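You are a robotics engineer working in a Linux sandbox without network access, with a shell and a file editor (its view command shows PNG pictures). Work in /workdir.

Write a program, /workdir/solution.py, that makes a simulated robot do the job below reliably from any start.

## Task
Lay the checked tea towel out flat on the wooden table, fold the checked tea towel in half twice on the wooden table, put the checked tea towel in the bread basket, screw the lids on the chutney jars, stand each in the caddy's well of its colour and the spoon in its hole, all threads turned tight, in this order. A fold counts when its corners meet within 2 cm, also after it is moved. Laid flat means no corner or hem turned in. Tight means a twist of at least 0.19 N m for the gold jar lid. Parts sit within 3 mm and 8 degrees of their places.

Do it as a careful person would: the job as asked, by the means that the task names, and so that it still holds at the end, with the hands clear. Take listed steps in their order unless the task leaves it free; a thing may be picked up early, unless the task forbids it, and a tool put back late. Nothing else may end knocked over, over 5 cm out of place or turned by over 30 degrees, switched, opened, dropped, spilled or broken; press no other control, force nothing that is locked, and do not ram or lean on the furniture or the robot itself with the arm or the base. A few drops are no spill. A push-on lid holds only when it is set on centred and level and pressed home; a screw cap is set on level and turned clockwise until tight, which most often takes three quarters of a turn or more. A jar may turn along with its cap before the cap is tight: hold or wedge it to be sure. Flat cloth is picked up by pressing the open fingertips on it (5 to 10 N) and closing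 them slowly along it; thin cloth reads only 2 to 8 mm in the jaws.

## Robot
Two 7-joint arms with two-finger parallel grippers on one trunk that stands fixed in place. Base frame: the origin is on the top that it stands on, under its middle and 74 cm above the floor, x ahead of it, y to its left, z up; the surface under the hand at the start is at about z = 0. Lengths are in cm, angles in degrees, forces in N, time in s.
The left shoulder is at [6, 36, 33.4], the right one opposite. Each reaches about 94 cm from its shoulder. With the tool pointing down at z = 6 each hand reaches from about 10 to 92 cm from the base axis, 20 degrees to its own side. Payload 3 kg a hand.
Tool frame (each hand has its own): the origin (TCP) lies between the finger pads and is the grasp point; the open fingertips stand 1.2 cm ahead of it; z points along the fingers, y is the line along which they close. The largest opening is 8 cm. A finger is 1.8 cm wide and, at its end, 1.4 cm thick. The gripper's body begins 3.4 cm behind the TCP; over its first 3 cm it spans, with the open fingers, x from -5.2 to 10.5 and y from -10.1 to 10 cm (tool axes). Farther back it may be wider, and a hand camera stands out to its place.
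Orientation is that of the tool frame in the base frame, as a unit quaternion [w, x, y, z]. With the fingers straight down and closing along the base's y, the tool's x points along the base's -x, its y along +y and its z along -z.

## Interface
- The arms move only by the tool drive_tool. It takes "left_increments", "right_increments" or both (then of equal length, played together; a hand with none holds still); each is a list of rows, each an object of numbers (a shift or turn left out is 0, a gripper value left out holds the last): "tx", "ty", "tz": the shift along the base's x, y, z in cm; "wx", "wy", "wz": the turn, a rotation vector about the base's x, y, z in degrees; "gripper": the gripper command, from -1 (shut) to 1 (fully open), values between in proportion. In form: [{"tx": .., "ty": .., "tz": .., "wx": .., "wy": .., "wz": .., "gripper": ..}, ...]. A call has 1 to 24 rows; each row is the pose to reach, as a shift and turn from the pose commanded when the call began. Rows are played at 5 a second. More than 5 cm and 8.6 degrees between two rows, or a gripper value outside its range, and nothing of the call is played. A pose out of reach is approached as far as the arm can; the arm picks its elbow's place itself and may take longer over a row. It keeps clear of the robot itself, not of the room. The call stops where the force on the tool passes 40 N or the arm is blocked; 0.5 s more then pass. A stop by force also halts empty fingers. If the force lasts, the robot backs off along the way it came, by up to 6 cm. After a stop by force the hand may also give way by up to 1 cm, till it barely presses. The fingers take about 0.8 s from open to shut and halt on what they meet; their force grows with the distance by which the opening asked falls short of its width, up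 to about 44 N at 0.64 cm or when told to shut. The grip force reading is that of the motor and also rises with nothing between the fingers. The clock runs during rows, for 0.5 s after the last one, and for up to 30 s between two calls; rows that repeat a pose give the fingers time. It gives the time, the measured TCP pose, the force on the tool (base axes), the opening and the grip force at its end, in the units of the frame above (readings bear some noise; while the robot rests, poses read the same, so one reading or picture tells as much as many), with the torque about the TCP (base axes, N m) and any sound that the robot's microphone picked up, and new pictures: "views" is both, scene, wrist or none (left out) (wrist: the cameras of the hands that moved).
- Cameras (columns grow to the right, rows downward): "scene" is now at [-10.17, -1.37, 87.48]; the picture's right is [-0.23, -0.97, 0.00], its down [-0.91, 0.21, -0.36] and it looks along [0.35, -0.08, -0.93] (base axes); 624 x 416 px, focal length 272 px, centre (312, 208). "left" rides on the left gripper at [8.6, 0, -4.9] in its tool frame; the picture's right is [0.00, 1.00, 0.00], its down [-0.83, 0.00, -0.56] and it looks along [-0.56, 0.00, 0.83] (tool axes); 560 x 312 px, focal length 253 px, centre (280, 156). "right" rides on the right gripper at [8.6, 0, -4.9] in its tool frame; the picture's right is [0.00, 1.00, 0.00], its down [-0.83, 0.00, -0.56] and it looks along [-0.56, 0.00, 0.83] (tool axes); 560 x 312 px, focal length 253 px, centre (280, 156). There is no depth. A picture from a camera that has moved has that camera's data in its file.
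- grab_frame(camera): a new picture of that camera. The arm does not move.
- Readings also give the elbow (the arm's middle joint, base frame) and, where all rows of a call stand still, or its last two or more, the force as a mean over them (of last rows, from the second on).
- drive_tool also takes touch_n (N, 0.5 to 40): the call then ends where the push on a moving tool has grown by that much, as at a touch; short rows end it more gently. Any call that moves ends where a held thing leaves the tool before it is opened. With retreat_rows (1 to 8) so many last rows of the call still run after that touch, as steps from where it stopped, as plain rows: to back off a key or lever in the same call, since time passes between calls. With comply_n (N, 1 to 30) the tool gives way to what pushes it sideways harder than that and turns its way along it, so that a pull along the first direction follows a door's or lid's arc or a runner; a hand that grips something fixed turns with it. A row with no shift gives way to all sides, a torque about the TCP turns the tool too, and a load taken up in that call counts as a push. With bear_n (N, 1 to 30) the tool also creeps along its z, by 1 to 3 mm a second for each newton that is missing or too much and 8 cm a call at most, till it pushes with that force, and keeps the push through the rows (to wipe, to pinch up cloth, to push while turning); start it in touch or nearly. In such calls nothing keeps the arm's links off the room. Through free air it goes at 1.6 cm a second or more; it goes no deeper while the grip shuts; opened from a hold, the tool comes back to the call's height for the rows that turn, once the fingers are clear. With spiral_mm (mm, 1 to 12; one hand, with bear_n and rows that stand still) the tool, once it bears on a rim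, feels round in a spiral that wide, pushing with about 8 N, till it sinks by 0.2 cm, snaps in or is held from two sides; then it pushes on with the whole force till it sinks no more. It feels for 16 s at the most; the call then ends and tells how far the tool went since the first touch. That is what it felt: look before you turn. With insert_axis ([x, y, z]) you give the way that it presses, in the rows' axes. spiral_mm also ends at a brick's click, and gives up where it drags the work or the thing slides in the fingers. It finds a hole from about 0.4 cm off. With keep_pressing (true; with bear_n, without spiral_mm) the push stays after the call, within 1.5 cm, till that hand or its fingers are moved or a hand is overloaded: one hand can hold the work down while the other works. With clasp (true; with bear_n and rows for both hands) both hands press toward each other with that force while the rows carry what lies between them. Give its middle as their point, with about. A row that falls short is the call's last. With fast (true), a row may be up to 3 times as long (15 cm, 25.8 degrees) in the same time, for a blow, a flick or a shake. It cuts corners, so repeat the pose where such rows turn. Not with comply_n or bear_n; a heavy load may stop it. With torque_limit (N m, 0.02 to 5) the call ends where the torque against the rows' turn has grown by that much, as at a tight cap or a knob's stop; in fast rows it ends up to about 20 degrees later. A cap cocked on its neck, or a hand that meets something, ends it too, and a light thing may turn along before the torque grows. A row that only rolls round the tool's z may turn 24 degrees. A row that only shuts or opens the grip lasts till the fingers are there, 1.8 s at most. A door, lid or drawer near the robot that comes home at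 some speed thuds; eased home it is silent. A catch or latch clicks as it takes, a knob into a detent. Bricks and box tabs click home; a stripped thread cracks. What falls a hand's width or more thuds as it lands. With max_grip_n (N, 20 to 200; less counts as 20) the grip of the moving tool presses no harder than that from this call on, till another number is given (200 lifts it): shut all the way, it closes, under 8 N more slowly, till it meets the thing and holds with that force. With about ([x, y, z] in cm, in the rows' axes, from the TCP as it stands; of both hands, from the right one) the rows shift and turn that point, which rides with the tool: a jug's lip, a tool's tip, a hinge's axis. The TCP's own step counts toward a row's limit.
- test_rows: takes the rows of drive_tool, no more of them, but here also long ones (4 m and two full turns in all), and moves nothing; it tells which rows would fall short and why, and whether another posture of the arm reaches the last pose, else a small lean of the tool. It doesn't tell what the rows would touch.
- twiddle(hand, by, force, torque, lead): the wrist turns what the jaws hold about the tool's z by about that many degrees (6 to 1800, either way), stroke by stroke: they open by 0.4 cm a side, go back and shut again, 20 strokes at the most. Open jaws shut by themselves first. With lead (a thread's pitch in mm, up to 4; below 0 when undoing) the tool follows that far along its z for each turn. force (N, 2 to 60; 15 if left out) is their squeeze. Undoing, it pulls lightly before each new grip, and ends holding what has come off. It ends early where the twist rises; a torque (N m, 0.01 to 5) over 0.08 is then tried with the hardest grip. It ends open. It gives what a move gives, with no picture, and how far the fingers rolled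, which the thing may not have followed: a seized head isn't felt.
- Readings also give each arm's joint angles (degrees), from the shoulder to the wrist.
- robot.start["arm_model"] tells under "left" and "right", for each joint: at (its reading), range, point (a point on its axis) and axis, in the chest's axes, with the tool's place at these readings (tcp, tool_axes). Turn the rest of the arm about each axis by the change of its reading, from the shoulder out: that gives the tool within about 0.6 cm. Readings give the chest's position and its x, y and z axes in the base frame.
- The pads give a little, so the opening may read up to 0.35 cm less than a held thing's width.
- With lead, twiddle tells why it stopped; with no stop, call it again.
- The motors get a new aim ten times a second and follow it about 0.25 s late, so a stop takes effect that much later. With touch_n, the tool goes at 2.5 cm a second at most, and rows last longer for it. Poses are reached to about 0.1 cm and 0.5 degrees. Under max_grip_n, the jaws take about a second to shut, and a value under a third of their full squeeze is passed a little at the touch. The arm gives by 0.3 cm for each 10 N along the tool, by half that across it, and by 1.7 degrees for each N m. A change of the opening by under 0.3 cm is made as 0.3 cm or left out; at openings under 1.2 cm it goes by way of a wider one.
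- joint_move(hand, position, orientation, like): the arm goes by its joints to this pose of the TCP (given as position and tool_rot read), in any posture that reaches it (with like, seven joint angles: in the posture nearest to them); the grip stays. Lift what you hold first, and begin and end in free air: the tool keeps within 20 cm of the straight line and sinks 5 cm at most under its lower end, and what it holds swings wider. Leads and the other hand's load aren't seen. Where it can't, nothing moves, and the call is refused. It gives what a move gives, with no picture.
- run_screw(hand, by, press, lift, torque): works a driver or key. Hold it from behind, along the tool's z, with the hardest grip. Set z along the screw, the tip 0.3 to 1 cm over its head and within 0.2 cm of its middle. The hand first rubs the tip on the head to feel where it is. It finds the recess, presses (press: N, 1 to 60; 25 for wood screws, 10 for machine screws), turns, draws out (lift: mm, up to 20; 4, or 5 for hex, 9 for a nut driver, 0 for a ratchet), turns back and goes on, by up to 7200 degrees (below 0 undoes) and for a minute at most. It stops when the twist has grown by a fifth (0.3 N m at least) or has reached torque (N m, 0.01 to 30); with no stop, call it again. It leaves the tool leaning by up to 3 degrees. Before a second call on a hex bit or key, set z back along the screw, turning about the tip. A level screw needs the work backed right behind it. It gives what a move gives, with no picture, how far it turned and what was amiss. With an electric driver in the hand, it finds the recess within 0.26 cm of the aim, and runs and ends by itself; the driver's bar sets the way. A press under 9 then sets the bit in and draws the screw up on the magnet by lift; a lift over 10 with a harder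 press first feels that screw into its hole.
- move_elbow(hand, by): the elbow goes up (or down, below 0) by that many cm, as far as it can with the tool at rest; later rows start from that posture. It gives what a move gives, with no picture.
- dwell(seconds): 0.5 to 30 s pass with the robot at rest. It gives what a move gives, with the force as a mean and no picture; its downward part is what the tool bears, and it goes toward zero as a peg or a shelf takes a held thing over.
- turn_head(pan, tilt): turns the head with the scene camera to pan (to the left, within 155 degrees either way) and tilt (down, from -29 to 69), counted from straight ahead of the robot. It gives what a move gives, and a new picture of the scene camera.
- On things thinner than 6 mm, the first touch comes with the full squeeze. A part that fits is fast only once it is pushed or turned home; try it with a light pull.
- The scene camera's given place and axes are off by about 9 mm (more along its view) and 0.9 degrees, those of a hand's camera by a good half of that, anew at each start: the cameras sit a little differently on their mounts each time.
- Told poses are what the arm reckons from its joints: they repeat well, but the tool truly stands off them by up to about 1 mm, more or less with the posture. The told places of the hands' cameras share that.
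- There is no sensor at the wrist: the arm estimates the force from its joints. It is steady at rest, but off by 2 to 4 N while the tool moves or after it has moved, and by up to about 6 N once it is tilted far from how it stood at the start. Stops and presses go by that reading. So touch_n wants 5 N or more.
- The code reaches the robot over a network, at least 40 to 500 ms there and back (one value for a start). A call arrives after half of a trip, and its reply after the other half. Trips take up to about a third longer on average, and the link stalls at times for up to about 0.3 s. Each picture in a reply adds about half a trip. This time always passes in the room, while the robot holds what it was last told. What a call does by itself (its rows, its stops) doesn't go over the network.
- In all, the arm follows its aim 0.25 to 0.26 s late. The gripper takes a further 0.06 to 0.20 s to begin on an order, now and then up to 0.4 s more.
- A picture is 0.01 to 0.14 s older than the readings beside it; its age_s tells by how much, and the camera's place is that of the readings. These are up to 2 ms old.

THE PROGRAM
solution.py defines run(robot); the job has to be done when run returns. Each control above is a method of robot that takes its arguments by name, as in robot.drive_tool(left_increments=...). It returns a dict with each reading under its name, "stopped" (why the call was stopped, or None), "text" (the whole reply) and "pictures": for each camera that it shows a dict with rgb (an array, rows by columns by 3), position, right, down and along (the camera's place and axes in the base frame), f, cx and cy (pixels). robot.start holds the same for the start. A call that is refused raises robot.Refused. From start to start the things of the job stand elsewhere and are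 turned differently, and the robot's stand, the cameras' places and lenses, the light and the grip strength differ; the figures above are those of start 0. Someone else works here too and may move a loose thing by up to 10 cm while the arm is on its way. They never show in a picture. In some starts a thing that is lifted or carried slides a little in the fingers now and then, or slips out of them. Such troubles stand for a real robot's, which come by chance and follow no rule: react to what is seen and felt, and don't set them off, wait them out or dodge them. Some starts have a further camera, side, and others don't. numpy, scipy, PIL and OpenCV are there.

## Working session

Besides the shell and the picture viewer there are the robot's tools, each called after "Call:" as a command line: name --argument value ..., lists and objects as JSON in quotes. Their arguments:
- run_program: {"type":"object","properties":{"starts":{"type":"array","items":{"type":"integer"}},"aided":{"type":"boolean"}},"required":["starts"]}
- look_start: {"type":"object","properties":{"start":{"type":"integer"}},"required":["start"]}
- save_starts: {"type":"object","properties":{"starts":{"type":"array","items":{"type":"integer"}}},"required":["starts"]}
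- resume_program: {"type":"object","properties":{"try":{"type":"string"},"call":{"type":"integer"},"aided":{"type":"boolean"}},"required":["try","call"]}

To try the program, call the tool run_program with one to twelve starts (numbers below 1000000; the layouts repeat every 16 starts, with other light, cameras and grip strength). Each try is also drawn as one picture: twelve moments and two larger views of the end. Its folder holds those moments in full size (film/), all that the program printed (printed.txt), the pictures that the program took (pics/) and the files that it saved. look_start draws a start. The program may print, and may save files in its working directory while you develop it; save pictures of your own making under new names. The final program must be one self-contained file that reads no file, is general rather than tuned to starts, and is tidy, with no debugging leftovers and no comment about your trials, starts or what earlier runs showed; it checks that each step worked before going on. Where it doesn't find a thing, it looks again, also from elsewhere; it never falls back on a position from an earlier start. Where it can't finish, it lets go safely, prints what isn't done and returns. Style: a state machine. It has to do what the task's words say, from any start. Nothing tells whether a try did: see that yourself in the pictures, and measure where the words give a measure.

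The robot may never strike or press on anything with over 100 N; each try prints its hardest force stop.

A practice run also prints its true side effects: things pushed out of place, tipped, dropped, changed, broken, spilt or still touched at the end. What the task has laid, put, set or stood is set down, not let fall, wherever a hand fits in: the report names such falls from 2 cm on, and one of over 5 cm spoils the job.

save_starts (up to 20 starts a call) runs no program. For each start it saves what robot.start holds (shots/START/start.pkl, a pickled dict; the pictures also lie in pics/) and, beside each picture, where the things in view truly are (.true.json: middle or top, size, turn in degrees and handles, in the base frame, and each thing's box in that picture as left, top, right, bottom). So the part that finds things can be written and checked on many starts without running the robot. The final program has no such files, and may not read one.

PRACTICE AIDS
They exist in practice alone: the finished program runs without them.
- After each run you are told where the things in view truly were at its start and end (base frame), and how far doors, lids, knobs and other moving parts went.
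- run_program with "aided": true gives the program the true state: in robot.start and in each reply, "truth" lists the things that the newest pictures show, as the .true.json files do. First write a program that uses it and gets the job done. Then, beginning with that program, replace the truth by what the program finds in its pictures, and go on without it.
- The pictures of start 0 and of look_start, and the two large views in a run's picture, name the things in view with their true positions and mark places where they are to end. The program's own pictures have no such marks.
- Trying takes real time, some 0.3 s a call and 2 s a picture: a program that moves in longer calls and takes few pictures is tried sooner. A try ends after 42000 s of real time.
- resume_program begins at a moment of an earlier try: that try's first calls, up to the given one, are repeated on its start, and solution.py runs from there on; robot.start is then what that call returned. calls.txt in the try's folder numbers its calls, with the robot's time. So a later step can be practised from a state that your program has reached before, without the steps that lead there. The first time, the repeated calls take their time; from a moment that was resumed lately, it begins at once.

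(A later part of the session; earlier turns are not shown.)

```bash
cd /workdir; cat src/g_towel.py
```

```text
# ---------------------------------------------------------------- the towel

CLEAR_AREA = vec(57.0, 29.2)  # the middle of the free part of the table that both hands reach
HANG_HEIGHT = 53.0
EDGE_INSET, EDGE_OPENING = 3.9, 4.5  # how far inside an edge the inner finger is set, and the jaws' opening
CRUMPLED, FLAT, HALVED, QUARTERED, IN_BASKET = range(5)
SIZE = {FLAT: (WIDTH, LENGTH), HALVED: (WIDTH / 2 + 0.6, LENGTH), QUARTERED: (LENGTH / 2 + 0.3, WIDTH / 2 + 0.6)}
LAYERS = {FLAT: 1, HALVED: 2, QUARTERED: 4}
PLACE = {FLAT: vec(56.5, 29.2), HALVED: vec(52, 29.2), QUARTERED: vec(56.5, 24)}  # where its middle should lie
LEEWAY = vec(3.5, 1.7)


def abreast(span, stations):
    """Paths for both hands side by side along y, from stations (x, y of the middle, z, tilt toward +x, lean).

    The lean tips the right hand, and with it its camera, over the towel and away from what stands beside it.
    """
    return {"left": [pose((x, y + span / 2), z, -90, 0, tilt) for x, y, z, tilt, _ in stations],
            "right": [pose((x, y - span / 2), z, 90, -lean, -tilt) for x, y, z, tilt, lean in stations]}


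def hanging_from(xy, z=HANG_HEIGHT):
    """The left hand's pose for holding the towel up over a place, leaning outward to keep the wrist low."""
    return pose(xy, z, heading(np.asarray(xy) - SHOULDER["left"]), 50 * z / HANG_HEIGHT)


def across_corner(corner, opening):
    """The grasp that closes across a corner's axis, with both fingers on the cloth."""
    return pose(corner.xy + (opening - 1.2) * toward(corner.inward), 0, corner.inward)


def along_edge(corner, side):
    """The grasp that gathers an edge next to its corner; `side` is 1 for the corner's left edge, -1 for its right."""
    along, inward = corner.inward + 45 * side, corner.inward - 45 * side
    return pose(corner.xy + 2.0 * toward(along) + (EDGE_INSET - EDGE_OPENING / 2) * toward(inward), 0, along)


class TowelWork:
    """States for the towel. Each one returns the state that follows.

    The towel is hung from one corner to find the opposite one, stretched between these two to bring
    out a third, and spread from a long edge. It is folded by lifting it at the crease to be, so that
    both halves hang alike, and dragging it down onto the table.
    """

    def __init__(self, worker):
        self.worker = worker
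        self.stage = CRUMPLED
        self.posts = []  # what stands beside the clear area
        self.towel = None
        self.box = None
        self.basket = None
        self.laid = False  # whether the towel lies as `lay_flat` left it
        overview = Towel(View(worker.reading["pictures"]["scene"], Lens()), vec(37, -20), 55, last_row=np.inf)
        self.place = overview.centre if overview.found else CLEAR_AREA  # where the towel was last seen

    def undone(self):
        return ["laying the towel flat", "folding the towel once", "folding the towel again",
                "putting the towel in the basket"][self.stage:]

    # ---- looking

    def look(self, hand, xy, height, reach=32.0):
        """The towel as seen from above a place."""
        yaws = [0.0] if norm(xy - CLEAR_AREA) < 1 else heading(xy - SHOULDER[hand]) + vec(0, -40, 40)
        self.worker.travel(hand, [view_pose(xy - height * math.tan(math.radians(27.5 + lean)) * toward(yaw), height, yaw, lean)
                                  for lean in (-18.5, -5, 10) for yaw in yaws], over=14.0)
        return Towel(self.worker.view(hand), xy, reach)

    def find_towel(self):
        """Looks from one place after another till a picture shows all of the towel."""
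        self.worker.park("right")
        places = [self.place, CLEAR_AREA, vec(35, 0), vec(28, -22), vec(30, 30)]
        for _ in range(8):
            xy = places.pop(0)
            with contextlib.suppress(OutOfReach):
                towel = self.look("left", CLEAR_AREA if norm(xy - CLEAR_AREA) < 12 else xy, 47 if xy[1] > 0 else 38)
                if towel.found and towel.area > 60:
                    self.towel, self.place = towel, towel.centre
                    if towel.whole or norm(towel.centre - xy) < 3:
                        return towel
                    places.insert(0, towel.centre)
            places.append(xy)
        raise Setback("the towel is not to be seen")

    def look_at_basket(self):
        """Looks down from one place after another till the basket is seen from above; returns that view."""
        places = [vec(25, -55), vec(30, -75), vec(30, -30), vec(50, -70)]
        places = places if self.basket is None else [self.basket.centre] + places
        while places:
            xy = places.pop(0)
            with contextlib.suppress(OutOfReach):
                view = self.worker.look_down("right", xy, 42, -26.0, over=22.0)
                self.basket = find_basket(view, xy, 22)
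                if self.basket is not None:
                    return view
        raise Setback("the basket is not to be seen")

    def look_close(self, hand):
        """The towel as the hand sees it from over its grasp; it has to lie where it was seen before."""
        here = self.worker.pose(hand)[:2]
        towel = Towel(self.worker.view(hand), here, 16.0)
        if towel.found:
            rim = towel.outline[towel.grid.at(towel.in_sight, towel.outline) > 0.9]
            gaps = np.linalg.norm(rim[::3, None] - self.towel.outline[::3], axis=2).min(axis=1)
            if len(gaps) and np.percentile(gaps, 60) < 1.2:
                return towel
        raise Setback("the towel is no longer where it was")

    def confirm(self, hand, corner):
        """The same corner as the hand's camera sees it from close by."""
        return next((seen for seen in self.look_close(hand).corners() if norm(seen.xy - corner.xy) < 2.0), corner)

    def misfit(self, stage):
        """How far the towel's outline is from the rectangle that it makes at this stage."""
        self.box, stray = self.towel.rectangle()
        return max(stray, *np.abs(vec(self.box.depth, self.box.breadth) - SIZE[stage]))

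    def near_edge(self):
        """The two true corners of a long edge that faces the robot, the right one first, or None."""
        for right, left in itertools.permutations(self.towel.corners(), 2):
            along = heading(left.xy - right.xy)
            turns = (nearest_turn(right.inward - along + 45, 0), nearest_turn(left.inward - along + 135, 0))
            if LENGTH - 3.5 < norm(left.xy - right.xy) < LENGTH + 1 and abs(along - 90) < 30 and max(map(abs, turns)) < 22:
                return right, left
        return None

    # ---- handling

    def placed(self, hand, grasp, leans=(0, -8, -15, -25)):
        """The grasp within the wrist's range and at the least lean that keeps the hand clear, or None."""
        middle = mid_yaw(hand, grasp)
        yaw = np.clip(nearest_turn(grasp[3], middle), middle - YAW_RANGE + 8, middle + YAW_RANGE - 8)
        options = [pose(grasp, 1.3, yaw, lean) for lean in leans if 33 < norm(grasp[:2] - SHOULDER[hand]) < 78]
        return next((p for p in options if min(room_at_back(p), clearance(p, 5.5, self.posts)) > 0.3), None)

    def hover(self, grasps, opening):
        """Brings the hands over their grasps; returns these as the hands can take them."""
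        grasps = {hand: self.placed(hand, p) for hand, p in grasps.items()}
        if any(p is None for p in grasps.values()):
            raise Setback("there is no room for the hand at the towel")
        for hand in sorted(grasps):
            self.worker.travel(hand, at_height(grasps[hand], 13), over=13, opening=opening)
        return grasps

    def pinch_corner(self, hand, corner):
        """Pinches a corner across its axis, a little wider and farther in after each miss."""
        for opening in (5.0, 5.5, 6.0):
            grasp = self.hover({hand: across_corner(corner, opening)}, opening)[hand]
            corner = self.confirm(hand, corner)
            if self.worker.pinch({hand: pose(across_corner(corner, opening), *grasp[2:])}, opening):
                return
        raise Setback("the towel's corner could not be pinched")

    def pinch_edges(self, corners, sides):
        """Pinches the edges on these sides of these corners, given for each hand."""
        grasps = self.hover({hand: along_edge(corners[hand], sides[hand]) for hand in corners}, EDGE_OPENING)
        self.pinch_all({hand: pose(along_edge(self.confirm(hand, corners[hand]), sides[hand]), *grasps[hand][2:])
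                        for hand in corners}, EDGE_OPENING)

    def pinch_all(self, grasps, opening):
        """Pinches with these hands at once; a hand that misses tries again, wider."""
        for extra in (0.0, 0.5, 1.0):
            if self.worker.pinch(grasps, opening + extra):
                return
            grasps = {hand: p for hand, p in grasps.items() if not self.worker.has_cloth(hand)}
        raise Setback("the towel could not be pinched")

    def span(self):
        return norm(self.worker.pose("left")[:2] - self.worker.pose("right")[:2])

    def tauten(self, longest):
        """Draws the left hand away from the right till the cloth pulls; returns how far apart they end."""
        worker = self.worker
        left, right = worker.pose("left"), worker.pose("right")
        if not worker.move(left=pose((left[0], right[1] + longest), *left[2:]), step=0.4, opening=0, touch_n=6):
            worker.move(left=shifted(worker.pose("left"), (0, -1.0)), opening=0)
        worker.check_cloth(*HANDS)
        return self.span()

    def spread(self, span):
        """Drags the towel that hangs from both hands away from the robot, so that its free edge lies smooth."""
        y = 27.5
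        paths = abreast(span, [(40, y, 35, 0, 0), (40, y, 29, 0, 0), (57, y, 22, 30, 15)])
        paths["left"] += [pose((60, 44), 19, -90, 0, 25), pose((65, 43), 12, -40, 15), pose((66, 43), 3.5, -40, 15)]
        paths["right"] += [pose((59, 15), 19, 80, -5, -25), pose((63, 19), 12, 50, 15), pose((64, 20), 3.5, 50, 15)]
        self.worker.carry(**paths)
        self.worker.release(HANDS)
        self.place, self.laid = CLEAR_AREA, False

    def slide(self, xy, shift, layers):
        """Presses the left hand's open fingertips on the towel here and draws it along."""
        worker = self.worker
        press = pose(xy, 0, nearest_turn(heading(shift), mid_yaw("left", xy), 180), 0)
        press[4] = 15 * math.cos(math.radians(press[3]))
        press[2] = contact_height(press, layers) - 0.3
        worker.travel("left", at_height(press, 3), over=12, opening=8.0)
        worker.move(left=press, step=0.3)
        count = min(MAX_ROWS, math.ceil(norm(shift) / 0.7))
        worker.play({"left": [dict(zip(ROW_KEYS, shift * i / count)) for i in range(1, count + 1)]})
        worker.move(left=shifted(worker.pose("left"), -unit(shift), 10))
        self.place = self.place + shift

    def let_crease_down(self, hands):
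        """Opens the jaws, and lays the ridge that stood in them down toward the robot with the far finger."""
        self.worker.play({hand: [{"gripper": gripper_value(3.0)}] for hand in hands})
        wipe = [{"tx": x, "tz": z, "wy": 8} for x, z in ((-0.6, 0), (-2.0, -0.2), (-3.4, -0.5), (-4.0, -0.5))]
        self.worker.play(dict.fromkeys(hands, wipe))
        self.worker.release(hands, 3.0)

    # ---- states

    def survey(self):
        """Looks at the towel and picks the step that brings it on from how it lies."""
        towel = self.find_towel()
        if self.stage < HALVED or self.misfit(self.stage) > 2.5:
            flat = self.misfit(FLAT) < 1.0 and towel.evenness(self.box) > 0.75 and len(towel.corners(0.65)) == 4
            self.stage = FLAT if flat else CRUMPLED
        if self.stage != CRUMPLED:
            if (np.abs(self.box.centre - PLACE[self.stage]) > LEEWAY).any():
                return self.bring_back
            return {FLAT: self.fold_once, HALVED: self.fold_again, QUARTERED: self.put_in_basket}[self.stage]
        if self.laid and self.misfit(FLAT) < 3.5 and self.box.point(self.box.depth / 2, 0)[0] < 72.5:
            return self.smooth
        edge = self.near_edge()
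        if edge and not self.laid and all(self.placed(hand, along_edge(corner, side)) is not None
                                          for hand, corner, side in zip(HANDS[::-1], edge, (1, -1))):
            return self.lay_flat
        right, left = towel.near_side()
        if towel.area > 0.45 * WIDTH * LENGTH and left[1] - right[1] > 27 and np.ptp(towel.outline[:, 1]) < LENGTH + 3:
            return self.spread_from_side
        return self.hang_from_corner

    def hang_from_corner(self):
        """Lifts the towel by one corner and trails it down, so that the opposite corner comes to lie at its end."""
        worker, towel = self.worker, self.towel
        tips = [towel.tip(toward(heading(vec(55, 10) - towel.centre) + turn)) for turn in (0, 60, -60, 120, -120, 180)]
        corners = [corner for corner in towel.corners(0.6) + tips if norm(corner.xy - SHOULDER["left"]) > 42
                   and self.placed("left", across_corner(corner, 5.0)) is not None]
        if not corners:
            raise Setback("the towel lies out of reach")
        self.pinch_corner("left", corners[0])
        start, held = vec(42, -14), worker.pose("left")
        over = np.clip(towel.centre, (34, -24), (49, 36))
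        worker.carry(left=[at_height(held, 8), hanging_from((held[:2] + over) / 2, 26), hanging_from(over),
                           hanging_from((41, (over[1] + start[1]) / 2)), hanging_from(start)], step=4.0)
        self.place = CLEAR_AREA
        worker.carry(left=[hanging_from((43, -8), 41), pose((47, 16), 27, -70, 20), pose((54, 51), 14, -90)], step=3.0)
        return self.stretch_diagonal

    def stretch_diagonal(self):
        """Takes the towel's end with the right hand and lays it down from its diagonal, the side corners trailing."""
        worker = self.worker
        self.towel = self.look("right", vec(49, 18), 32)
        if not self.towel.found:
            raise Setback("the towel's end is not to be seen")
        self.pinch_corner("right", self.towel.tip(vec(0, -1)))
        worker.carry(**abreast(32, [(48, 29, 18, 0, 0), (47, 24, 31, 0, 0)]))
        span = self.tauten(45)
        y = 8.0 + span / 2
        worker.carry(**abreast(span, [(56, y, 31, 25, 15), (71, y, 31, 55, 15)]), step=4.0)
        paths = abreast(span, [(71, y, 25, 55, 20), (65, y, 21, 40, 20), (55, y, 12, 15, 15), (45, y, 4.5, 0, 5)])
        paths["left"].append(pose((41, 47), 3, -90))
        paths["right"].append(pose((40, 7), 3, 90))
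        worker.carry(**paths, step=2.5)
        worker.release(["left"])
        return self.spread_from_edge

    def spread_from_edge(self):
        """Takes the other end of the long edge that the right hand holds, and spreads the towel from that edge."""
        worker = self.worker
        self.towel = towel = self.look("left", CLEAR_AREA, 47)
        held = worker.pose("right")[:2]
        corners = [corner for corner in towel.corners() if 31.5 < norm(corner.xy - held) < 40
                   and corner.xy[0] > held[0] + 8] if towel.found else []
        if not corners:
            worker.release(["right"])
            return self.survey
        side = math.copysign(1, nearest_turn(heading(held - corners[0].xy) - corners[0].inward, 0))
        self.pinch_edges({"left": corners[0]}, {"left": side})
        worker.carry(left=[at_height(worker.pose("left"), 8)], right=[pose((44, 10), 10, 90)])
        worker.carry(**abreast(29, [(48, 25, 22, 0, 0), (44, 25, 35, 0, 0)]))
        self.spread(self.tauten(32))
        return self.survey

    def spread_from_side(self):
        """Takes a mostly open towel by the ends of its near side and spreads it anew, the other side up."""
        right, left = self.towel.near_side()
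        along = heading(left - right)
        self.pinch_edges({"right": Corner(right + toward(along), along - 45, 0),
                          "left": Corner(left - toward(along), along - 135, 0)}, {"right": 1, "left": -1})
        span = self.span() - 1.5
        self.worker.carry(**abreast(span, [(47, 27.5, 18, 0, 0), (44, 27.5, 35, 0, 0)]))
        self.spread(span)
        return self.survey

    def lay_flat(self):
        """Takes the clean near edge by both ends and lays the towel down toward the robot."""
        worker = self.worker
        self.pinch_edges(dict(zip(("right", "left"), self.near_edge())), {"right": 1, "left": -1})
        span, y = LENGTH - 4.2, CLEAR_AREA[1]
        worker.carry(**abreast(min(span, self.span()), [(47, y, 18, 0, 0), (52, y, 33, 15, 15)]), step=4.0)
        worker.carry(**abreast(span, [(72, y, 33, 55, 15)]), step=4.0)
        worker.carry(**abreast(span, [(72, y, 29, 55, 15), (67, y, 26, 45, 15), (57, y, 16.5, 20, 10),
                                      (46, y, 5, 0, 0), (42, y, 1.75, 0, 0)]), step=2.5)
        worker.play({hand: [{"tx": -w / 2, "gripper": gripper_value(w)} for w in (0, 1.25, 2.5, 2.5)] for hand in HANDS})
        worker.release(HANDS, 2.5)
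        self.laid = True
        return self.survey

    def smooth(self):
        """Slides the towel by its far edge, which draws out what is tucked under at the near one."""
        self.slide(self.box.point(self.box.depth / 2 - 2.2, 0), 3.5 * self.box.ahead, 1)
        return self.survey

    def bring_back(self):
        """Slides the towel by its leading side to where the hands can work on it."""
        box = self.box
        shift = PLACE[self.stage] - box.centre
        room = vec(box.depth / 2 - 3.5, box.breadth / 2 - 3.5) / (np.abs([unit(shift) @ box.ahead, unit(shift) @ box.left]) + 1e-6)
        self.slide(box.centre + room.min() * unit(shift), shift, LAYERS[self.stage])
        return self.survey

    def fold_once(self):
        """Lifts the towel along its long middle line and drags it down doubled.

        The upper half is left a little short, since the second fold swings it outward.
        """
        worker, box, span, y = self.worker, self.box, 28.0, CLEAR_AREA[1]
        grasps = self.hover({"left": pose(box.point(0.4, span / 2), 0, box.yaw - 90),
                             "right": pose(box.point(0.4, -span / 2), 0, box.yaw + 90)}, EDGE_OPENING)
        self.look_close("left")
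        self.pinch_all(grasps, EDGE_OPENING)
        self.stage = CRUMPLED
        worker.carry(**abreast(span, [(57, y, 12, 0, 0), (62, y, 20, 20, 0), (71, y, 19, 45, 0)]))
        worker.carry(**abreast(span, [(71, y, 16, 45, 0), (66, y, 13, 35, 0), (58, y, 6, 20, 0), (48, y, 4, 15, 0),
                                      (45, y, 2.8, 0, 0)]), step=2.0)
        self.let_crease_down(HANDS)
        self.stage = HALVED
        return self.survey

    def fold_again(self):
        """Lifts the strip across its middle and drags it down doubled.

        Only next to the first crease does a pinch take both layers. The right hand lifts them there
        into a ridge, and the left hand takes hold of that ridge near the open edge. The hands stay
        tilted and come down on a shallow line, so that no layer gathers slack.
        """
        worker, box, span, tilt = self.worker, self.box, 12.3, 44
        first = box.point(1.3 - box.depth / 2, -0.45)
        second = first + span * box.ahead
        worker.move(left=[pose((55, 44), 32, -90), pose((55, 44), 22, box.yaw - 180, 24)], opening=7.0)
        grasp = self.hover({"right": pose(first, 0, box.yaw)}, 5.5)["right"]
        self.look_close("right")
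        if not worker.pinch({"right": grasp}, 5.5, layers=2):
            raise Setback("the towel could not be pinched")
        worker.carry(right=pose(first, 4.5, box.yaw, 14), step=1.5)
        worker.move(left=[pose(second + 3 * box.ahead, 12, box.yaw - 180, 24), pose(second, 6, box.yaw - 180, 24),
                          pose(second, P['low'], box.yaw - 180, 24)], step=2.5)
        worker.carry(right=pose(first, P['lift'], box.yaw, 14), step=1.0)
        worker.view("left")
        worker.play({"left": [{"gripper": gripper_value(w), "tz": 0.001 * w} for w in (6, 5, 4, 3, 2, 1, 0, 0)]})
        worker.view("left"); log('   w', worker.width('left'))
        if not worker.holds("left", 0.33, 2.5):
            worker.carry(right=pose(first, 2.5, box.yaw), step=1.5)
            raise Setback("the towel's ridge could not be grasped")

        def pair(stations):
            return {hand: [pose(vec(x, y) + side * (span - 0.15) / 2 * toward(turn), z + dz, turn - 90 - 90 * side, lean, side * tilt)
                           for x, y, z, turn, tilt in stations] for hand, side, lean, dz in (("left", 1, 24, -P['dz']), ("right", -1, 14, 0))}

        middle, y = (first + second) / 2, 24.0
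        self.stage = CRUMPLED
        worker.carry(**pair([(*middle, 8, box.yaw, 0), (middle[0], y, 24, box.yaw, 0)]), step=2.5); see(worker, 'hang0')
        worker.carry(**pair([(52, y, 24, 90, 0), (72.5, y, 21.5, 90, tilt)]), step=2.5); see(worker, 'hang')
        worker.carry(**pair([(x, y, z, 90, tilt) for x, z in ((70.5, 19.0), (63, 17.7), (57.5, 15), (52.5, 10), (49, 6.3 + P['dz']))]), step=2.0)
        worker.grip(HANDS, 2.5)
        worker.move(**pair([(48, y, 9, 90, tilt), (48, y, 15, 90, 0)]))
        self.stage = QUARTERED
        return self.survey

    def put_in_basket(self):
        """Takes the towel by its last crease, hangs it beside the basket and trails it in over the rim."""
        worker, box, opening = self.worker, self.box, P['op']
        worker.park("left")
        self.look_at_basket()
        grasp = pose(box.point(P['inset'] - opening / 2 - box.depth / 2, 0), 0, box.yaw + 90)
        grasp = self.hover({"right": grasp}, opening)["right"]
        self.look_close("right")
        if not worker.pinch({"right": grasp}, opening, layers=4, sweep=box.ahead):
            raise Setback("the pinch did not take all layers")
        held = worker.pose("right")
        worker.carry(right=[shifted(at_height(held, 16), 3 * box.ahead), pose(held[:2] + 6 * box.ahead, 27, 90, 0, -20)], step=2.5)
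        worker.carry(right=[pose((38, 5), 27, 80, 0, -45), pose((36, -45), 27, -20, 0, -45)]); see(worker, 'hang')
        worker.carry(right=self.way_into_basket()[:2])
        self.basket = find_basket(worker.view("right"), self.basket.centre, 13) or self.basket
        path = self.way_into_basket()
        worker.carry(right=path[1:], step=2.0)
        worker.grip("right", 2.5)
        away = shifted(path[-1], 1.5 * self.basket.ahead, 2.5)
        worker.move(right=[away, at_height(away, 20)])
        return self.check_basket

    def way_into_basket(self):
        """The first pose is over the basket. Where the hand has to lean, it stays aside by as much as that skews the towel."""
        stations = [(0, 27, 45, 1), (-14, 27, 45, 1), (-14, 20.5, 45, 1), (-9, 19.5, 45, 1), (-3, 15, 45, 0.5),
                    (4.5, 8.5, 42, 0), (8.8, 6.3, 40, 0)]
        for lean in (0, 8, 15, 22):
            path = [pose(self.basket.point(ahead, -min(z, 20) * math.sin(math.radians(share * lean))), z,
                         self.basket.yaw - 90, -share * lean, -tilt) for ahead, z, tilt, share in stations]
            if self.worker.reaches("right", path):
                return path
        raise OutOfReach("the basket is out of reach")

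    def check_basket(self):
        towel = Towel(self.look_at_basket(), self.basket.centre, z=BASKET_FLOOR + 1.0)
        if towel.found:
            self.place = towel.centre
            local = (towel.outline - self.basket.centre) @ np.array([self.basket.ahead, self.basket.left]).T
            if (np.abs(local) < (BASKET_LENGTH / 2, BASKET_WIDTH / 2)).all():
                self.stage = IN_BASKET
                return None
        raise Setback("the towel does not lie inside the basket")

    def recover(self):
        """Lays down what the hands still hold, and gets them clear."""
        worker = self.worker
        holding = [hand for hand in HANDS if worker.has_cloth(hand) and worker.pose(hand)[2] > 6]
        for hand in HANDS:
            if hand not in holding:
                worker.release([hand])
                worker.park(hand)
        if holding:
            high = float(np.clip(max(worker.pose(hand)[2] for hand in holding), 12, 35))
            paths = abreast(float(np.clip(self.span(), 20, 28)), [(46, 27, high, 0, 0), (53, 27, 3.5, 0, 0)])
            self.place = CLEAR_AREA
            worker.move(**{hand: paths[hand] for hand in holding}, step=3.0)
            worker.release(holding)
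```

```bash
cd /workdir; cat src/a_base.py src/f_robot.py src/z_main.py
```

```text
"""Folds the tea towel into the bread basket, closes the chutney jars and fills the caddy.

Lengths are in cm, angles in degrees and forces in N, all in the base frame. A pose is
[x, y, z, yaw, lean, roll]: with the last three at zero the fingers point down and close along y;
lean tips them toward the heading `yaw` (away from the hand camera), roll toward `yaw` + 90.
"""
import contextlib
import itertools
import math

import cv2
import numpy as np
from scipy import ndimage
from scipy.optimize import least_squares
from scipy.spatial.transform import Rotation

HANDS = ("left", "right")
SHOULDER = {"left": np.array([6.0, 36.0]), "right": np.array([6.0, -36.0])}
MID_YAW = {"left": -45.0, "right": 45.0}  # middle of the wrist's range, counted from the arm's heading
YAW_RANGE = 158.0
MAX_ROWS = 24
ROW_KEYS = ("tx", "ty", "tz", "wx", "wy", "wz")


class Setback(Exception):
    """A step did not work as planned; the state machine looks again and repeats it."""


class OutOfReach(Setback):
    """A hand did not get to a pose."""


# ---------------------------------------------------------------- geometry

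def vec(*values):
    return np.array(values, float)


def norm(v):
    return float(np.linalg.norm(v))


def unit(v):
    return np.asarray(v, float) / max(norm(v), 1e-9)


def heading(v):
    return math.degrees(math.atan2(v[1], v[0]))


def toward(angle):
    return vec(math.cos(math.radians(angle)), math.sin(math.radians(angle)))


def left_of(v):
    return vec(-v[1], v[0])


def nearest_turn(angle, wanted, period=360.0):
    """The angle, changed by whole periods, that lies nearest to `wanted`."""
    return (angle - wanted + period / 2) % period - period / 2 + wanted


def pose(xy, z, yaw=0.0, lean=0.0, roll=0.0):
    return vec(xy[0], xy[1], z, yaw, lean, roll)


def shifted(p, xy=(0.0, 0.0), z=0.0, yaw=0.0):
    return p + pose(xy, z, yaw)


def at_height(p, z):
    return pose(p, z, *p[3:])


def rotation(p):
    return Rotation.from_euler("ZXY", [p[3], p[5], 180.0 - p[4]], degrees=True)


def mid_yaw(hand, xy):
    """The yaw at which the wrist stands in the middle of its range over this place."""
    return heading(np.asarray(xy[:2]) - SHOULDER[hand]) + MID_YAW[hand]


def gripper_value(opening):
    return float(np.clip(opening / 4.0 - 1.0, -1.0, 1.0))


def rows_along(poses, opening=None):
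    """The rows that lead from the first of these poses through the others."""
    rows, turn = [], np.zeros(3)
    for p in poses[1:]:
        short = (rotation(p) * rotation(poses[0]).inv()).as_rotvec(degrees=True)
        turn = min((short + 360 * k * unit(short) for k in (-1, 0, 1)), key=lambda t, last=turn: norm(t - last))
        rows.append(dict(zip(ROW_KEYS, map(float, np.r_[p[:3] - poses[0][:3], turn]))))
        if opening is not None:
            rows[-1]["gripper"] = gripper_value(opening)
    return rows


# ---------------------------------------------------------------- motion

class Arms:
    """Moves the hands through poses and keeps the newest readings."""

    def __init__(self, robot):
        self.robot = robot
        self.reading = robot.start

    def call(self, name, **arguments):
        try:
            reply = getattr(self.robot, name)(**arguments)
        except self.robot.Refused as refusal:
            raise Setback(f"{name} was refused: {refusal}") from refusal
        if "left_position" in reply:
            self.reading = reply
        return reply

    def rotation(self, hand):
        w, x, y, z = self.reading[hand + "_tool_rot"]
        return Rotation.from_quat([x, y, z, w])

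    def pose(self, hand):
        position = self.reading[hand + "_position"]
        yaw, roll, pitch = self.rotation(hand).as_euler("ZXY", degrees=True)
        return vec(*position, nearest_turn(yaw, mid_yaw(hand, position)), nearest_turn(180.0 - pitch, 0.0), roll)

    def width(self, hand):
        return self.reading[hand + "_width"]

    def force(self, hand):
        return np.array(self.reading[hand + "_ft_force"], float)

    def stopped_by(self, words):
        return words in (self.reading["stopped"] or "")

    def play(self, rows, **options):
        """Plays raw rows, given for each hand; tells whether all of them were played."""
        increments = {hand + "_increments": list(hand_rows) for hand, hand_rows in rows.items()}
        return not self.call("drive_tool", **increments, **options)["stopped"]

    def _steps(self, paths, step):
        """Cuts the hands' paths into equally many poses that are short enough for a row each."""
        steps = {hand: [self.pose(hand)] for hand in paths}
        for index in range(max(len(path) for path in paths.values())):
            goals = [path[min(index, len(path) - 1)] for path in paths.values()]
            changes = [goal - steps[hand][-1] for hand, goal in zip(paths, goals)]
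            count = math.ceil(max(max(norm(c[:3]) / step, np.abs(c[3:]).sum() / 8.3, 1e-3) for c in changes))
            for hand, change in zip(paths, changes):
                start = steps[hand][-1]
                steps[hand] += [start + change * i / count for i in range(1, count + 1)]
        return steps

    def move(self, step=4.5, opening=None, touch_n=None, max_grip_n=None, **paths):
        """Moves each named hand to a pose or through a list of poses.

        Returns True on arrival and False where `touch_n` ended the move; any other stop is a setback.
        """
        paths = {hand: np.atleast_2d(np.array(path, float)) for hand, path in paths.items()}
        options = {key: value for key, value in (("touch_n", touch_n), ("max_grip_n", max_grip_n)) if value}
        steps = self._steps(paths, step)
        for first in range(0, len(next(iter(steps.values()))) - 1, MAX_ROWS):
            chunk = {hand: poses[first:first + MAX_ROWS + 1] for hand, poses in steps.items()}
            if not self.play({hand: rows_along(poses, opening) for hand, poses in chunk.items()}, **options):
                if touch_n and self.stopped_by("as was asked"):
                    return False
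                raise Setback(self.reading["stopped"].split(";")[0])
            for hand, poses in chunk.items():
                now = self.pose(hand)
                if norm(now[:3] - poses[-1][:3]) > 1.5 or (rotation(now) * rotation(poses[-1]).inv()).magnitude() > 0.15:
                    raise OutOfReach(f"the {hand} hand fell short of {np.round(poses[-1], 1).tolist()}")
        return True

    def lift(self, hand, z, **options):
        """Raises the hand straight up to this height, if it is lower."""
        if self.pose(hand)[2] < z - 0.2:
            self.move(**{hand: at_height(self.pose(hand), z)}, **options)

    def grip(self, hands, opening, **options):
        hands = [hands] if isinstance(hands, str) else hands
        self.play({hand: [{"gripper": gripper_value(opening)}] * 2 for hand in hands}, **options)

    def reaches(self, hand, path):
        """Tells whether the hand can follow this path from where it is."""
        corners = [self.pose(hand)] + list(np.atleast_2d(np.array(path, float)))
        poses = corners[:1]
        for a, b in zip(corners, corners[1:]):
            count = math.ceil(max(np.abs(b - a)[3:].sum() / 60.0, 1e-3))
            poses += [a + (b - a) * i / count for i in range(1, count + 1)]
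        reply = self.robot.test_rows(**{hand + "_increments": rows_along(poses)})
        return hand + " hand would fall short" not in reply


# ---------------------------------------------------------------- planning moves

FINGERTIP = 1.24  # how far the TCP stands over what the fingertips touch
PARKED = {"left": pose((48, 40), 30, -20), "right": pose((38, -52), 30, 30)}
HUB = {"left": pose((32, 10), 22, -60), "right": pose((25, 6), 18, 80)}
ROBOT_POSTS = [(6, 36, 9.5, 60), (6, -36, 9.5, 60), (0, 0, 7.5, 90)]  # x, y, radius and height
WRIST_POINTS = [(*(radius * toward(angle)), z) for angle in range(0, 360, 30)
                for radius, z in ((4.5, -11), (5, -16), (6, -21), (6, -27))]
WALL = 78.3
STAND_FRONT, STAND_END, STAND_TOP, STAND_SLOPE = 50.0, 3.0, 26.6, 2.1  # the wedge that is left to the leaflet


def hand_points(opening):
    """Points on the outside of the fingers, the gripper's body and its camera, in tool axes."""
    fingers = [(x, side * (opening / 2 + y), z) for side in (-1, 1) for x in (-0.9, 0.9)
               for z, thickness in ((1.2, 1.4), (-1.0, 2.0), (-3.4, 2.8)) for y in (0, thickness)]
    body = [(x, y, z) for x in (-3.2, 0, 3.2) for y in np.linspace(-10.2, 10.2, 11) for z in (-3.4, -10)]
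    camera = [(x, y, -4.7) for x in (-5.4, 5.5, 8, 10.9) for y in (-2, 0, 2)]
    return np.array(fingers + body + camera)


def clearance(p, opening, posts):
    """The least gap between the hand at this pose and a number of upright posts."""
    points, posts = rotation(p).apply(hand_points(opening)) + p[:3], np.array(posts + ROBOT_POSTS)
    beside = np.linalg.norm(points[:, None, :2] - posts[:, :2], axis=2) - posts[:, 2]
    return float(np.maximum(beside, points[:, None, 2] - posts[:, 3]).min())


def room_at_back(p):
    """The least gap between the hand and wrist at this pose and the wall or the leaflet before it."""
    x, y, z = (rotation(p).apply(np.r_[hand_points(5.0), WRIST_POINTS]) + p[:3]).T
    before = (z - STAND_SLOPE * (x - STAND_FRONT)) / math.hypot(1, STAND_SLOPE)
    return float(min(np.max([y - STAND_END, z - STAND_TOP, before], axis=0).min(), WALL - x.max()))


def contact_height(p, layers):
    """How high the TCP stands when the fingertips meet so many layers of cloth."""
    lean = math.radians(abs(p[4]))
    return FINGERTIP * math.cos(lean) + 0.9 * math.sin(lean) + 0.1 + 0.06 * layers


class Worker(Arms):
    """The arms together with their cameras."""

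    def __init__(self, robot):
        super().__init__(robot)
        self.lenses = {hand: Lens() for hand in HANDS}

    def view(self, hand):
        return View(self.call("grab_frame", camera=hand)["pictures"][hand], self.lenses[hand])

    def route(self, hand, goal, over):
        """A clear way to the goal that stays at the height `over` or above and is in reach, or None."""
        now = self.pose(hand)
        rise, arrive = (at_height(p, max(p[2], over)) for p in (now, goal))
        hub = at_height(HUB[hand], max(HUB[hand][2], over))
        margin = min(3.0, room_at_back(now), room_at_back(goal)) - 0.3
        aside = shifted(now, 16 * unit(SHOULDER[hand] + (25, 0) - now[:2]), 4)
        before = pose((min(goal[0], STAND_FRONT - 8), goal[1]), *arrive[2:])
        for path in ([rise, arrive, goal], [rise, pose(hub, hub[2], *now[3:]), hub, before, arrive, goal],
                     [shifted(now, z=4), aside, at_height(aside, max(aside[2], over)), arrive, goal]):
            passed = np.concatenate([np.linspace(a, b, 15) for a, b in zip(path, path[1:])])
            if min(map(room_at_back, passed)) > margin and self.reaches(hand, path):
                return path
        return None

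    def travel(self, hand, goals, over=16.0, **options):
        """Goes to the first of these poses that can be reached, and returns it."""
        for goal in np.atleast_2d(goals):
            path = self.route(hand, goal, over)
            if path is not None:
                with contextlib.suppress(OutOfReach):
                    self.move(**{hand: path}, **options)
                    return goal
        raise OutOfReach(f"the {hand} hand cannot reach {np.round(np.atleast_2d(goals)[0], 1).tolist()}")

    def look_down(self, hand, xy, height, lean=-22.0, over=16.0):
        """A picture from straight above a place."""
        side = 1 if hand == "right" else -1
        self.travel(hand, [view_pose(xy, height, side * yaw, lean) for yaw in (45, 10, 80, -25, 120)], over)
        return self.view(hand)

    def feel_down(self, hand, z, step=0.5, force=6):
        """Lowers the hand toward this height till it touches something; returns the height where it stands."""
        self.move(**{hand: at_height(self.pose(hand), z)}, step=step, touch_n=force)
        return self.pose(hand)[2]

    def holds(self, hand, least, most):
        return least < self.width(hand) < most and self.reading[hand + "_gripper_force"] > 2

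    def park(self, hand):
        if norm(self.pose(hand)[:3] - PARKED[hand][:3]) > 1:
            self.travel(hand, PARKED[hand], over=22.0)

    def pinch(self, grasps, opening, layers=1, sweep=None):
        """Presses the open fingertips on flat cloth and closes them slowly along it; tells whether they hold it.

        With `sweep`, a direction, the finger on that side stays put and the other one goes the whole way.
        """
        touch = {hand: contact_height(p, layers) for hand, p in grasps.items()}
        self.move(**{hand: at_height(p, touch[hand] + 2.5) for hand, p in grasps.items()}, opening=opening, step=3.0)
        descent = [{"tz": z - 2.5} for z in (1.5, 0.8, 0.45, 0.3, 0.2, 0.1, 0.0, -0.1, -0.2, -0.27, -0.27)]
        self.play({hand: descent for hand in grasps})
        rise = {hand: float(np.clip(self.pose(hand)[2] - touch[hand], -0.15, 0.6)) for hand in grasps}
        for _ in range(3):
            widths = np.r_[np.linspace(opening, 0, math.ceil(opening / 0.72) + 1)[1:], 0, 0]
            shifts = np.outer((opening - np.maximum(widths, min(0.8, opening))) / 2, (0, 0) if sweep is None else sweep)
            if self.play({hand: [{"gripper": gripper_value(width), "tx": x + 0.001 * i, "ty": y, "tz": rise[hand]}
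                                 for i, (width, (x, y)) in enumerate(zip(widths, shifts))] for hand in grasps}):
                break
            opening, rise = max(0.1, *(self.width(hand) for hand in grasps)), dict.fromkeys(grasps, -0.1)
        self.move(**{hand: at_height(self.pose(hand), touch[hand] + 2.0) for hand in grasps}, opening=0, step=1.5)
        return all(self.has_cloth(hand) for hand in grasps)

    def has_cloth(self, hand):
        return self.holds(hand, 0.1, 2.5)

    def check_cloth(self, *hands):
        for hand in hands:
            if not self.has_cloth(hand):
                raise Setback(f"the {hand} hand has no hold on the towel")

    def carry(self, step=3.0, **paths):
        self.move(step=step, opening=0, **paths)
        self.check_cloth(*paths)

    def release(self, hands, opening=3.5, z=12.0):
        """Opens the fingers and raises the hands straight up."""
        self.play({hand: [{"gripper": gripper_value(opening)}] for hand in hands})
        self.move(**{hand: at_height(self.pose(hand), max(z, self.pose(hand)[2])) for hand in hands})


# ---------------------------------------------------------------- the state machine

def work_through(work, state, restart, patience):
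    """Runs states till one returns None. After a setback it recovers and goes on from `restart`."""
    for _ in range(patience):
        try:
            state = state()
        except Setback as setback:
            print(f"{state.__name__}: {setback}")
            with contextlib.suppress(Setback):
                work.recover()
            state = restart
        if state is None:
            return True
    return False


def run(robot):
    worker = Worker(robot)
    towel, jars = TowelWork(worker), JarWork(worker)

    def get_ready():
        jars.calibrate_cameras()
        jars.search("left", jars.take_stock, "a jar, a lid or the caddy")
        towel.posts = [(*xy, *size) for xy in jars.jars.values() for size in ((5.0, 2.7), (2.7, 5.7))]

    for work, state, patience in ((jars, get_ready, 4), (towel, towel.survey, 70), (jars, jars.choose_step, 60)):
        if not work_through(work, state, state, patience):
            with contextlib.suppress(Setback):
                work.recover()
            break
    for hand in HANDS:
        with contextlib.suppress(Setback):
            worker.park(hand)
    undone = towel.undone() + jars.undone()
    print("Not done: " + "; ".join(undone) + "." if undone else "The job is done.")
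```

```bash
cd /workdir; cat dev/build.sh dev/clib.py dev/flib.py dev/full.py dev/r5.py dev/resume.txt dev/lg.sh; cat dev/v6.py dev/mv.py; ls runs | tail -20
```

```text
#!/bin/bash
cd /workdir; cat src/[a-y]_*.py dev/dbg.py "$@" > solution.py; python3 -m py_compile solution.py && (python3 -m pyflakes solution.py 2>/dev/null | head)
MOUNTS = {}
def tw():
    t = true('towel'); return '' if not t else 'open %.2f top %.1f ' % (t[0]['lies_open'], t[0]['top_z']) + str(t[0]['own_corners']).replace(' ', '')
def instrument(w, T):
    _look = TowelWork.look
    def look(self, hand, xy, *a, **k):
        r = _look(self, hand, xy, *a, **k); s = ''
        if r.found:
            b, st = r.rectangle(); s = '%s %.1fx%.1f y%.1f s%.2f e%.2f' % (b.centre, b.depth, b.breadth, b.yaw, st, r.evenness(b) if min(b.depth, b.breadth) > 8 else 0) + ' ' + ' '.join('(%.1f,%.1f|%.2f)' % (*c.xy, c.likeness) for c in r.corners(.6))
        log('   look', hand[0], r.found and r.whole, s, '\n        ', tw(), spreadc() if self.stage > 2 else ''); return r
    TowelWork.look = look
    _p = Worker.pinch
    def pinch(self, g, *a, **k):
        try: return _p(self, g, *a, **k)
        finally: log('   pinch', *['%s %s w%.2f' % (h[0], g[h][[0, 1, 3]], self.width(h)) for h in g])
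    Worker.pinch = pinch
    _t = TowelWork.tauten
    def taut(self, l):
        r = _t(self, l); log('   taut %.1f' % r, w.force('left')); return r
    TowelWork.tauten = taut
def machine(w, T, state, limit=14, stop=()):
    n = 0
    while state and n < limit and state.__name__ not in stop:
        n += 1; log(state.__name__, w.reading['time_s'], 'call', NCALL[0])
        try: state = state()
        except Setback as e:
            log('SETBACK', e)
            try: T.recover()
            except Setback as e: log('SETBACK in recover', e)
            state = T.survey
    log('end', w.reading['time_s'], 'call', NCALL[0], round(time.time() - _T0))
    pickle.dump(TRUTH.get('all'), open('truth.pkl', 'wb'))
def restore(robot):
    """dev/resume.txt: one line per resume, 'rundir stage laid state stop1,stop2'"""
    spec = open('/workdir/dev/resume.txt').read().split('\n')[variant()].split(); log(spec)
    w = Worker(robot); w.reading = dict(w.reading); w.reading['pictures'] = pickle.load(open('/workdir/shots/0/start.pkl', 'rb'))['pictures']
    J = JarWork(w); T = TowelWork(w); instrument(w, T)
    for line in open('/workdir/runs/%s/log.txt' % spec[0]):
        k, _, v = line.partition(' ')
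        if k in ('MOUNTS', 'WOOD', 'POSTS'): log(line.strip()); v = eval(v)
        if k == 'MOUNTS':
            for l, m in zip(w.lenses.values(), v): l.mount = np.array(m)
        if k == 'WOOD':
            for l, m in zip(w.lenses.values(), v): l.wood = np.array(m)
        if k == 'POSTS': T.posts = [tuple(p) for p in v]
    T.place = CLEAR_AREA; T.stage = int(spec[1]); T.laid = bool(int(spec[2])); NCALL[0] = int(spec[3])
    if 'left_position' not in w.reading: w.call('dwell', seconds=0.5)
    return w, J, T, spec[4:]
def see(w, tag):
    w.call('grab_frame', camera='scene'); log('  ', tag, tw())
def watch(w):
    _c, _g = Worker.carry, Worker.grip
    def carry(self, *a, **k):
        _c(self, *a, **k); see(self, 'carried')
    def grip(self, h, o, **k):
        if o == 0: self.view(h)
        _g(self, h, o, **k); log('   grip', h, o, self.width(h))
    Worker.carry, Worker.grip = carry, grip
def spreadc():
    t = true('towel')
    if not t: return ''
    c = np.array(t[0]['own_corners']); return 'SPREAD %.2f' % np.linalg.norm(c[:, None] - c, axis=2).max()
def see(w, tag):
    w.call('grab_frame', camera='scene'); log('  ', tag, tw(), spreadc())
def grab(T, lift=9, zs=(7.5, 5.8, 4.2), span=12.0, lean=36, inset=1.8, op=5.5):
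    worker, box = T.worker, T.box
    first = box.point(inset - box.depth / 2, 0); second = first + span * box.ahead
    worker.move(left=[pose((55, 44), 32, -90), pose((55, 44), 22, box.yaw - 180, lean)], opening=5.5)
    grasp = T.hover({"right": pose(first, 0, box.yaw)}, op)["right"]
    worker.pinch({"right": grasp}, op, layers=2)
    worker.move(right=pose(first, lift, box.yaw, 12), step=1.5, opening=0)
    worker.move(left=pose(second + 0.5 * box.ahead, 14, box.yaw - 180, lean))
    for z in zs:
        worker.move(left=pose(second, z, box.yaw - 180, lean), step=2.0, opening=5.5)
        worker.grip("left", 0)
        if worker.holds("left", 0.33, 2.5): break
        worker.grip("left", 5.5)
    return first, second
def pair(stations, span=12):
    return {hand: [pose(vec(x, y) + side * (span - 0.15) / 2 * toward(turn), z, turn - 90 - 90 * side, lean, side * tilt)
                   for x, y, z, turn, tilt in stations] for hand, side, lean in (("left", 1, 24), ("right", -1, 14))}
def fold2(T, lift, zs, tilt=44, shift=0.25, y=24.0, span=12, **k):
    w = T.worker; T.misfit(HALVED); box = T.box; box.centre = box.point(0, -shift)
    first, second = grab(T, lift, zs, span, **k); middle = (first + second) / 2
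    w.carry(**pair([(*middle, 10, box.yaw, 0), (middle[0], y, 24, box.yaw, 0), (52, y, 24, 90, 0), (72, y, 22, 90, tilt)], span), step=2.5)
    w.move(**pair([(x, y, z, 90, tilt) for x, z in ((69, 19.2), (61, 18), (55, 15), (50, 10), (46.5, 6.3))], span), step=2.0, opening=0)
    w.play({h: [{"gripper": gripper_value(2.5)}] for h in HANDS})
    w.move(**{h: [shifted(w.pose(h), (-1.5, 0), 1.5), pose(w.pose(h)[:2] - (1.5, 0), 14, *w.pose(h)[3:5], 0)] for h in HANDS})
    T.find_towel(); see(w, 'FOLDED'); log('call', NCALL[0])
def basket_truth():
    b = [t for t in true('basket') if 'centre' in t][0]; return np.array(b['centre'][:2]), nearest_turn(b['yaw'] + 90, 0, 180)
def transfer1(T, way):
    w = T.worker; T.misfit(QUARTERED); box = T.box; see(w, ''); c, turn = basket_truth(); w.park('left')
    g = T.hover({'right': pose(box.point(EDGE_INSET - 2.5 - box.depth / 2, 0), 0, box.yaw + 90)}, 5.0)
    w.pinch(g, 5.0, layers=4, sweep=box.ahead); p = w.pose('right')
    w.carry(right=[pose(p, 6, p[3], p[4], -20), pose(p[:2] + 3 * box.ahead, 16, p[3], p[4], -40), pose(p[:2] + 8 * box.ahead, 26, 90, 0, -45)], step=2.5); w.view('right')
    S = [(-14, 25, 45), (-14, 20.5, 45), (-9, 19.5, 45), (-3, 15, 45), (5, 8.5, 42), (10, 6.3, 40)]
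    if way < 0: P = [pose(c - u * toward(turn), z, turn + 90, 15, -t) for u, z, t in S]; via = [pose((38, 5), 27, 90, 0, -45), pose((36, -35), 27, 90, 15, -45)]
    else: P = [pose(c + u * toward(turn), z, turn - 90, -15, -t) for u, z, t in S]; via = [pose((38, 5), 27, 80, 0, -45), pose((36, -45), 27, -20, 0, -45), pose((22, -60), 27, -80, -15, -45)]
    log('reach', w.reaches('right', via + P))
    w.carry(right=via + P[:1]); w.view('right'); w.carry(right=P[1:3], step=2.0); w.view('right'); w.carry(right=P[3:], step=2.0)
    w.play({'right': [{"gripper": gripper_value(2.5)}]}); p = w.pose('right')
    w.move(right=[shifted(p, way * 1.5 * toward(turn), 2.5), shifted(p, way * 1.5 * toward(turn), 12)]); see(w, 'BASKET')
def stack_pinch(w, hand, p, opening, outward, stay, thick=0.42):
    """p: level pose; outward: unit xy toward the outer finger; stay: 1 outer stays, 0 symmetric"""
    side = np.sign(outward @ toward(p[3] + 90))
    def at(k, dz):
        r = math.atan2(thick, k + 1.4)
        return pose(p[:2] + stay * outward * (opening - max(k, .8)) / 2, FINGERTIP + (k / 2 + 1.4) * math.sin(r) + dz, p[3], p[4], -side * math.degrees(r))
    w.move(**{hand: at(opening, 2.5)}, opening=opening); a = at(opening, 2.5)
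    w.play({hand: rows_along([a] + [at(opening, z) for z in (1.5, .8, .45, .3, .2, .1, 0, -.1, -.2, -.27, -.27)])}); log('  F', w.force(hand), w.pose(hand))
    ks = np.r_[np.linspace(opening, 0, 9)[1:], 0, 0]
    rows = rows_along([at(opening, 0)] + [at(k, 0) for k in ks])
    for i, (r, k) in enumerate(zip(rows, ks)): r['gripper'] = gripper_value(k); r['tx'] += .001 * i
    w.play({hand: rows}); log('  F', w.force(hand), w.width(hand))
    w.move(**{hand: at_height(w.pose(hand), 3.5)}, opening=0, step=1.5); log('  w', w.width(hand))
def test5(T, stay, side=5.0):
    w = T.worker; T.misfit(QUARTERED); box = T.box; see(w, 'before')
    g = T.hover({'left': pose(box.point(box.depth / 2 - (5.0 - 3), box.breadth / 2 - side), 0, box.yaw - 90)}, 6)['left']
    stack_pinch(w, 'left', g, 6.0, box.ahead, stay); p = w.pose('left'); w.view('left'); see(w, 'pinched')
    w.carry(left=[shifted(at_height(p, 15), -4 * box.ahead), pose(p[:2] - 14 * box.ahead, 25, -90)], step=2.5); w.view('left')
    y = p[1]; P = lambda x, z, t: pose((x, y), z, -90, 0, t)
    w.carry(left=[P(43, 22, 0), P(45, 18, 0), P(54, 14, 0), P(63, 5, 0), P(66, 2.6, 0)], step=2.0); w.view('left')
    w.play({'left': [{"tx": k / 2, "gripper": gripper_value(k)} for k in (0, 1.25, 2.5, 3.5, 4.5, 4.5)]})
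    w.release(['left'], 4.5); T.find_towel(); see(w, 'END')
P = dict(low=2.2, lift=7, dz=0.8, op=6.5, inset=5.0)
_run, _wt = run, work_through
def hook(cls, name, after=None):
    f = getattr(cls, name)
    def g(self, *a, **k):
        log(name, getattr(self, 'colour', ''), self.worker.reading['time_s'], 'call', NCALL[0])
        try: r = f(self, *a, **k)
        except Setback as e: log('SETBACK', e); raise
        if after: after(self)
        return r
    g.__name__ = name; setattr(cls, name, g)
def hooks():
    instrument(None, None)
    for n in 'survey hang_from_corner stretch_diagonal spread_from_edge spread_from_side lay_flat smooth bring_back fold_once fold_again recover'.split(): hook(TowelWork, n)
    hook(TowelWork, 'put_in_basket'); hook(TowelWork, 'check_basket', lambda T: log('   BASKET', T.basket.centre, T.basket.yaw, tw(), spreadc()))
    for n in 'take_spoon cap_jar screw_lid reseat_lid stand_jar stand_spoon check_result recover'.split(): hook(JarWork, n)
    _g = Worker.grip
    def grip(self, h, o, **k):
        _g(self, h, o, **k)
        if o == 0: log('   grip', h, self.width(h))
    Worker.grip = grip
    _fb = find_basket
    def fb(view, near, reach):
        r = _fb(view, near, reach); t = [x for x in true('basket') if 'centre' in x]
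        log('   basket', r and (r.centre, r.yaw), t and (t[0]['centre'][:2], t[0]['yaw'] + 90)); return r
    globals()['find_basket'] = fb
def work_through(work, state, *a):
    if isinstance(work, TowelWork):
        w = work.worker; log('MOUNTS', [l.mount.tolist() for l in w.lenses.values()]); log('WOOD', [l.wood.tolist() for l in w.lenses.values()]); log('POSTS', np.array(work.posts).tolist())
    return _wt(work, state, *a)
def run(robot):
    hooks()
    try: _run(robot)
    finally:
        log('end call', NCALL[0], round(time.time() - _T0)); pickle.dump(TRUTH.get('all'), open('truth.pkl', 'wb'))
def run(robot):
    hooks(); globals()['instrument'] = lambda *a: None
    w, J, T, spec = restore(robot)
    try: exec(' '.join(spec) or '_wt(T, T.survey, T.survey, 8)')
    except Setback as e: log("SETBACK", e)
    log('end call', NCALL[0])
079_start4 2 1 163 _wt(T,T.survey,T.survey,5)
079_start4 2 1 163 P.update(low=2.0,lift=5.5,dz=.3,op=5,inset=3.9);_wt(T,T.survey,T.survey,5)
079_start4 3 1 186 _wt(T,T.survey,T.survey,3)
#!/bin/bash
cd /workdir/runs; for d in "$@"; do for s in ${d}*; do echo "== $s"; cut -c1-190 $s/log.txt | grep -v '^MOUNTS\|^WOOD\|^POSTS\|^variant'; done; done
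# usage: v6.py cols run[:a-b,c]... : maps of towel pictures using logged mounts
exec(open('/workdir/dev/v4.py').read().split("if __name__")[0])
import sys,warnings; warnings.simplefilter('ignore')
def loglens(d):
    L={h:Lens() for h in HANDS}
    for line in open('runs/%s/log.txt'%d):
        k,_,v=line.partition(' ')
        if k=='MOUNTS':
            for l,m in zip(L.values(),eval(v)): l.mount=np.array(m)
        if k=='WOOD':
            for l,m in zip(L.values(),eval(v)): l.wood=np.array(m)
    return L
if __name__=='__main__':
  ims=[];lab=[]
  for d in sys.argv[2:]:
    d,*sel=d.split(':'); P=pics('runs/'+d); L=loglens(d)
    for n,p,t in P:
        k=int(n.split('_')[0])
        if 'scene' in n or (sel and not any(int(a.split('-')[0])<=k<=int(a.split('-')[-1]) for a in sel[0].split(','))) or (not sel and k<56): continue
        if not sel and p['position'][2]<25: continue
        v=View(p,L[n.split('_')[1]]); c=v.ground(vec(280,115),0); tw=tt(t or [],'towel')
        lo,hi=((34,0),(80,52)) if c[1]>0 else (c-(23,26),c+(23,26))
        T=Towel(v,(vec(*lo)+hi)/2); ims.append(draw(v,T,lo,hi,.17,tw[0]['own_corners'] if tw else None,.5)); lab.append(d[:3]+'/'+d[9:]+' '+n)
  grid(ims,int(sys.argv[1]),'/tmp/m.png',lab)
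import pickle,sys,numpy as np
for d in sys.argv[1:]:
    A=pickle.load(open('runs/%s/truth.pkl'%d,'rb')); last={}; print('==',d); T=0
    for t,tr in A:
        T=t or T
        for x in tr:
            if not any(w in x['name'] for w in ('leaflet','caddy','jar','basket','dish')) or 'lid' in x['name'] or 'centre' not in x: continue
            k=x['name']; p=np.array(x['centre'])
            if k in last and np.abs(p-last[k][1]).max()>.15: print(x['name'],'t %.1f..%.1f'%(last[k][0],T),last[k][1],'->',p,x.get('yaw'))
            last[k]=(T,p)
063_start4
064_start4
065_start4
066_start4
067_start4
068_start4
069_start4
070_start4
071_start4
072_start4
073_start4
074_start4
075_start4
076_start4
077_start4
078_start4
079_start4
080_start4
081_start4
082_start4
```

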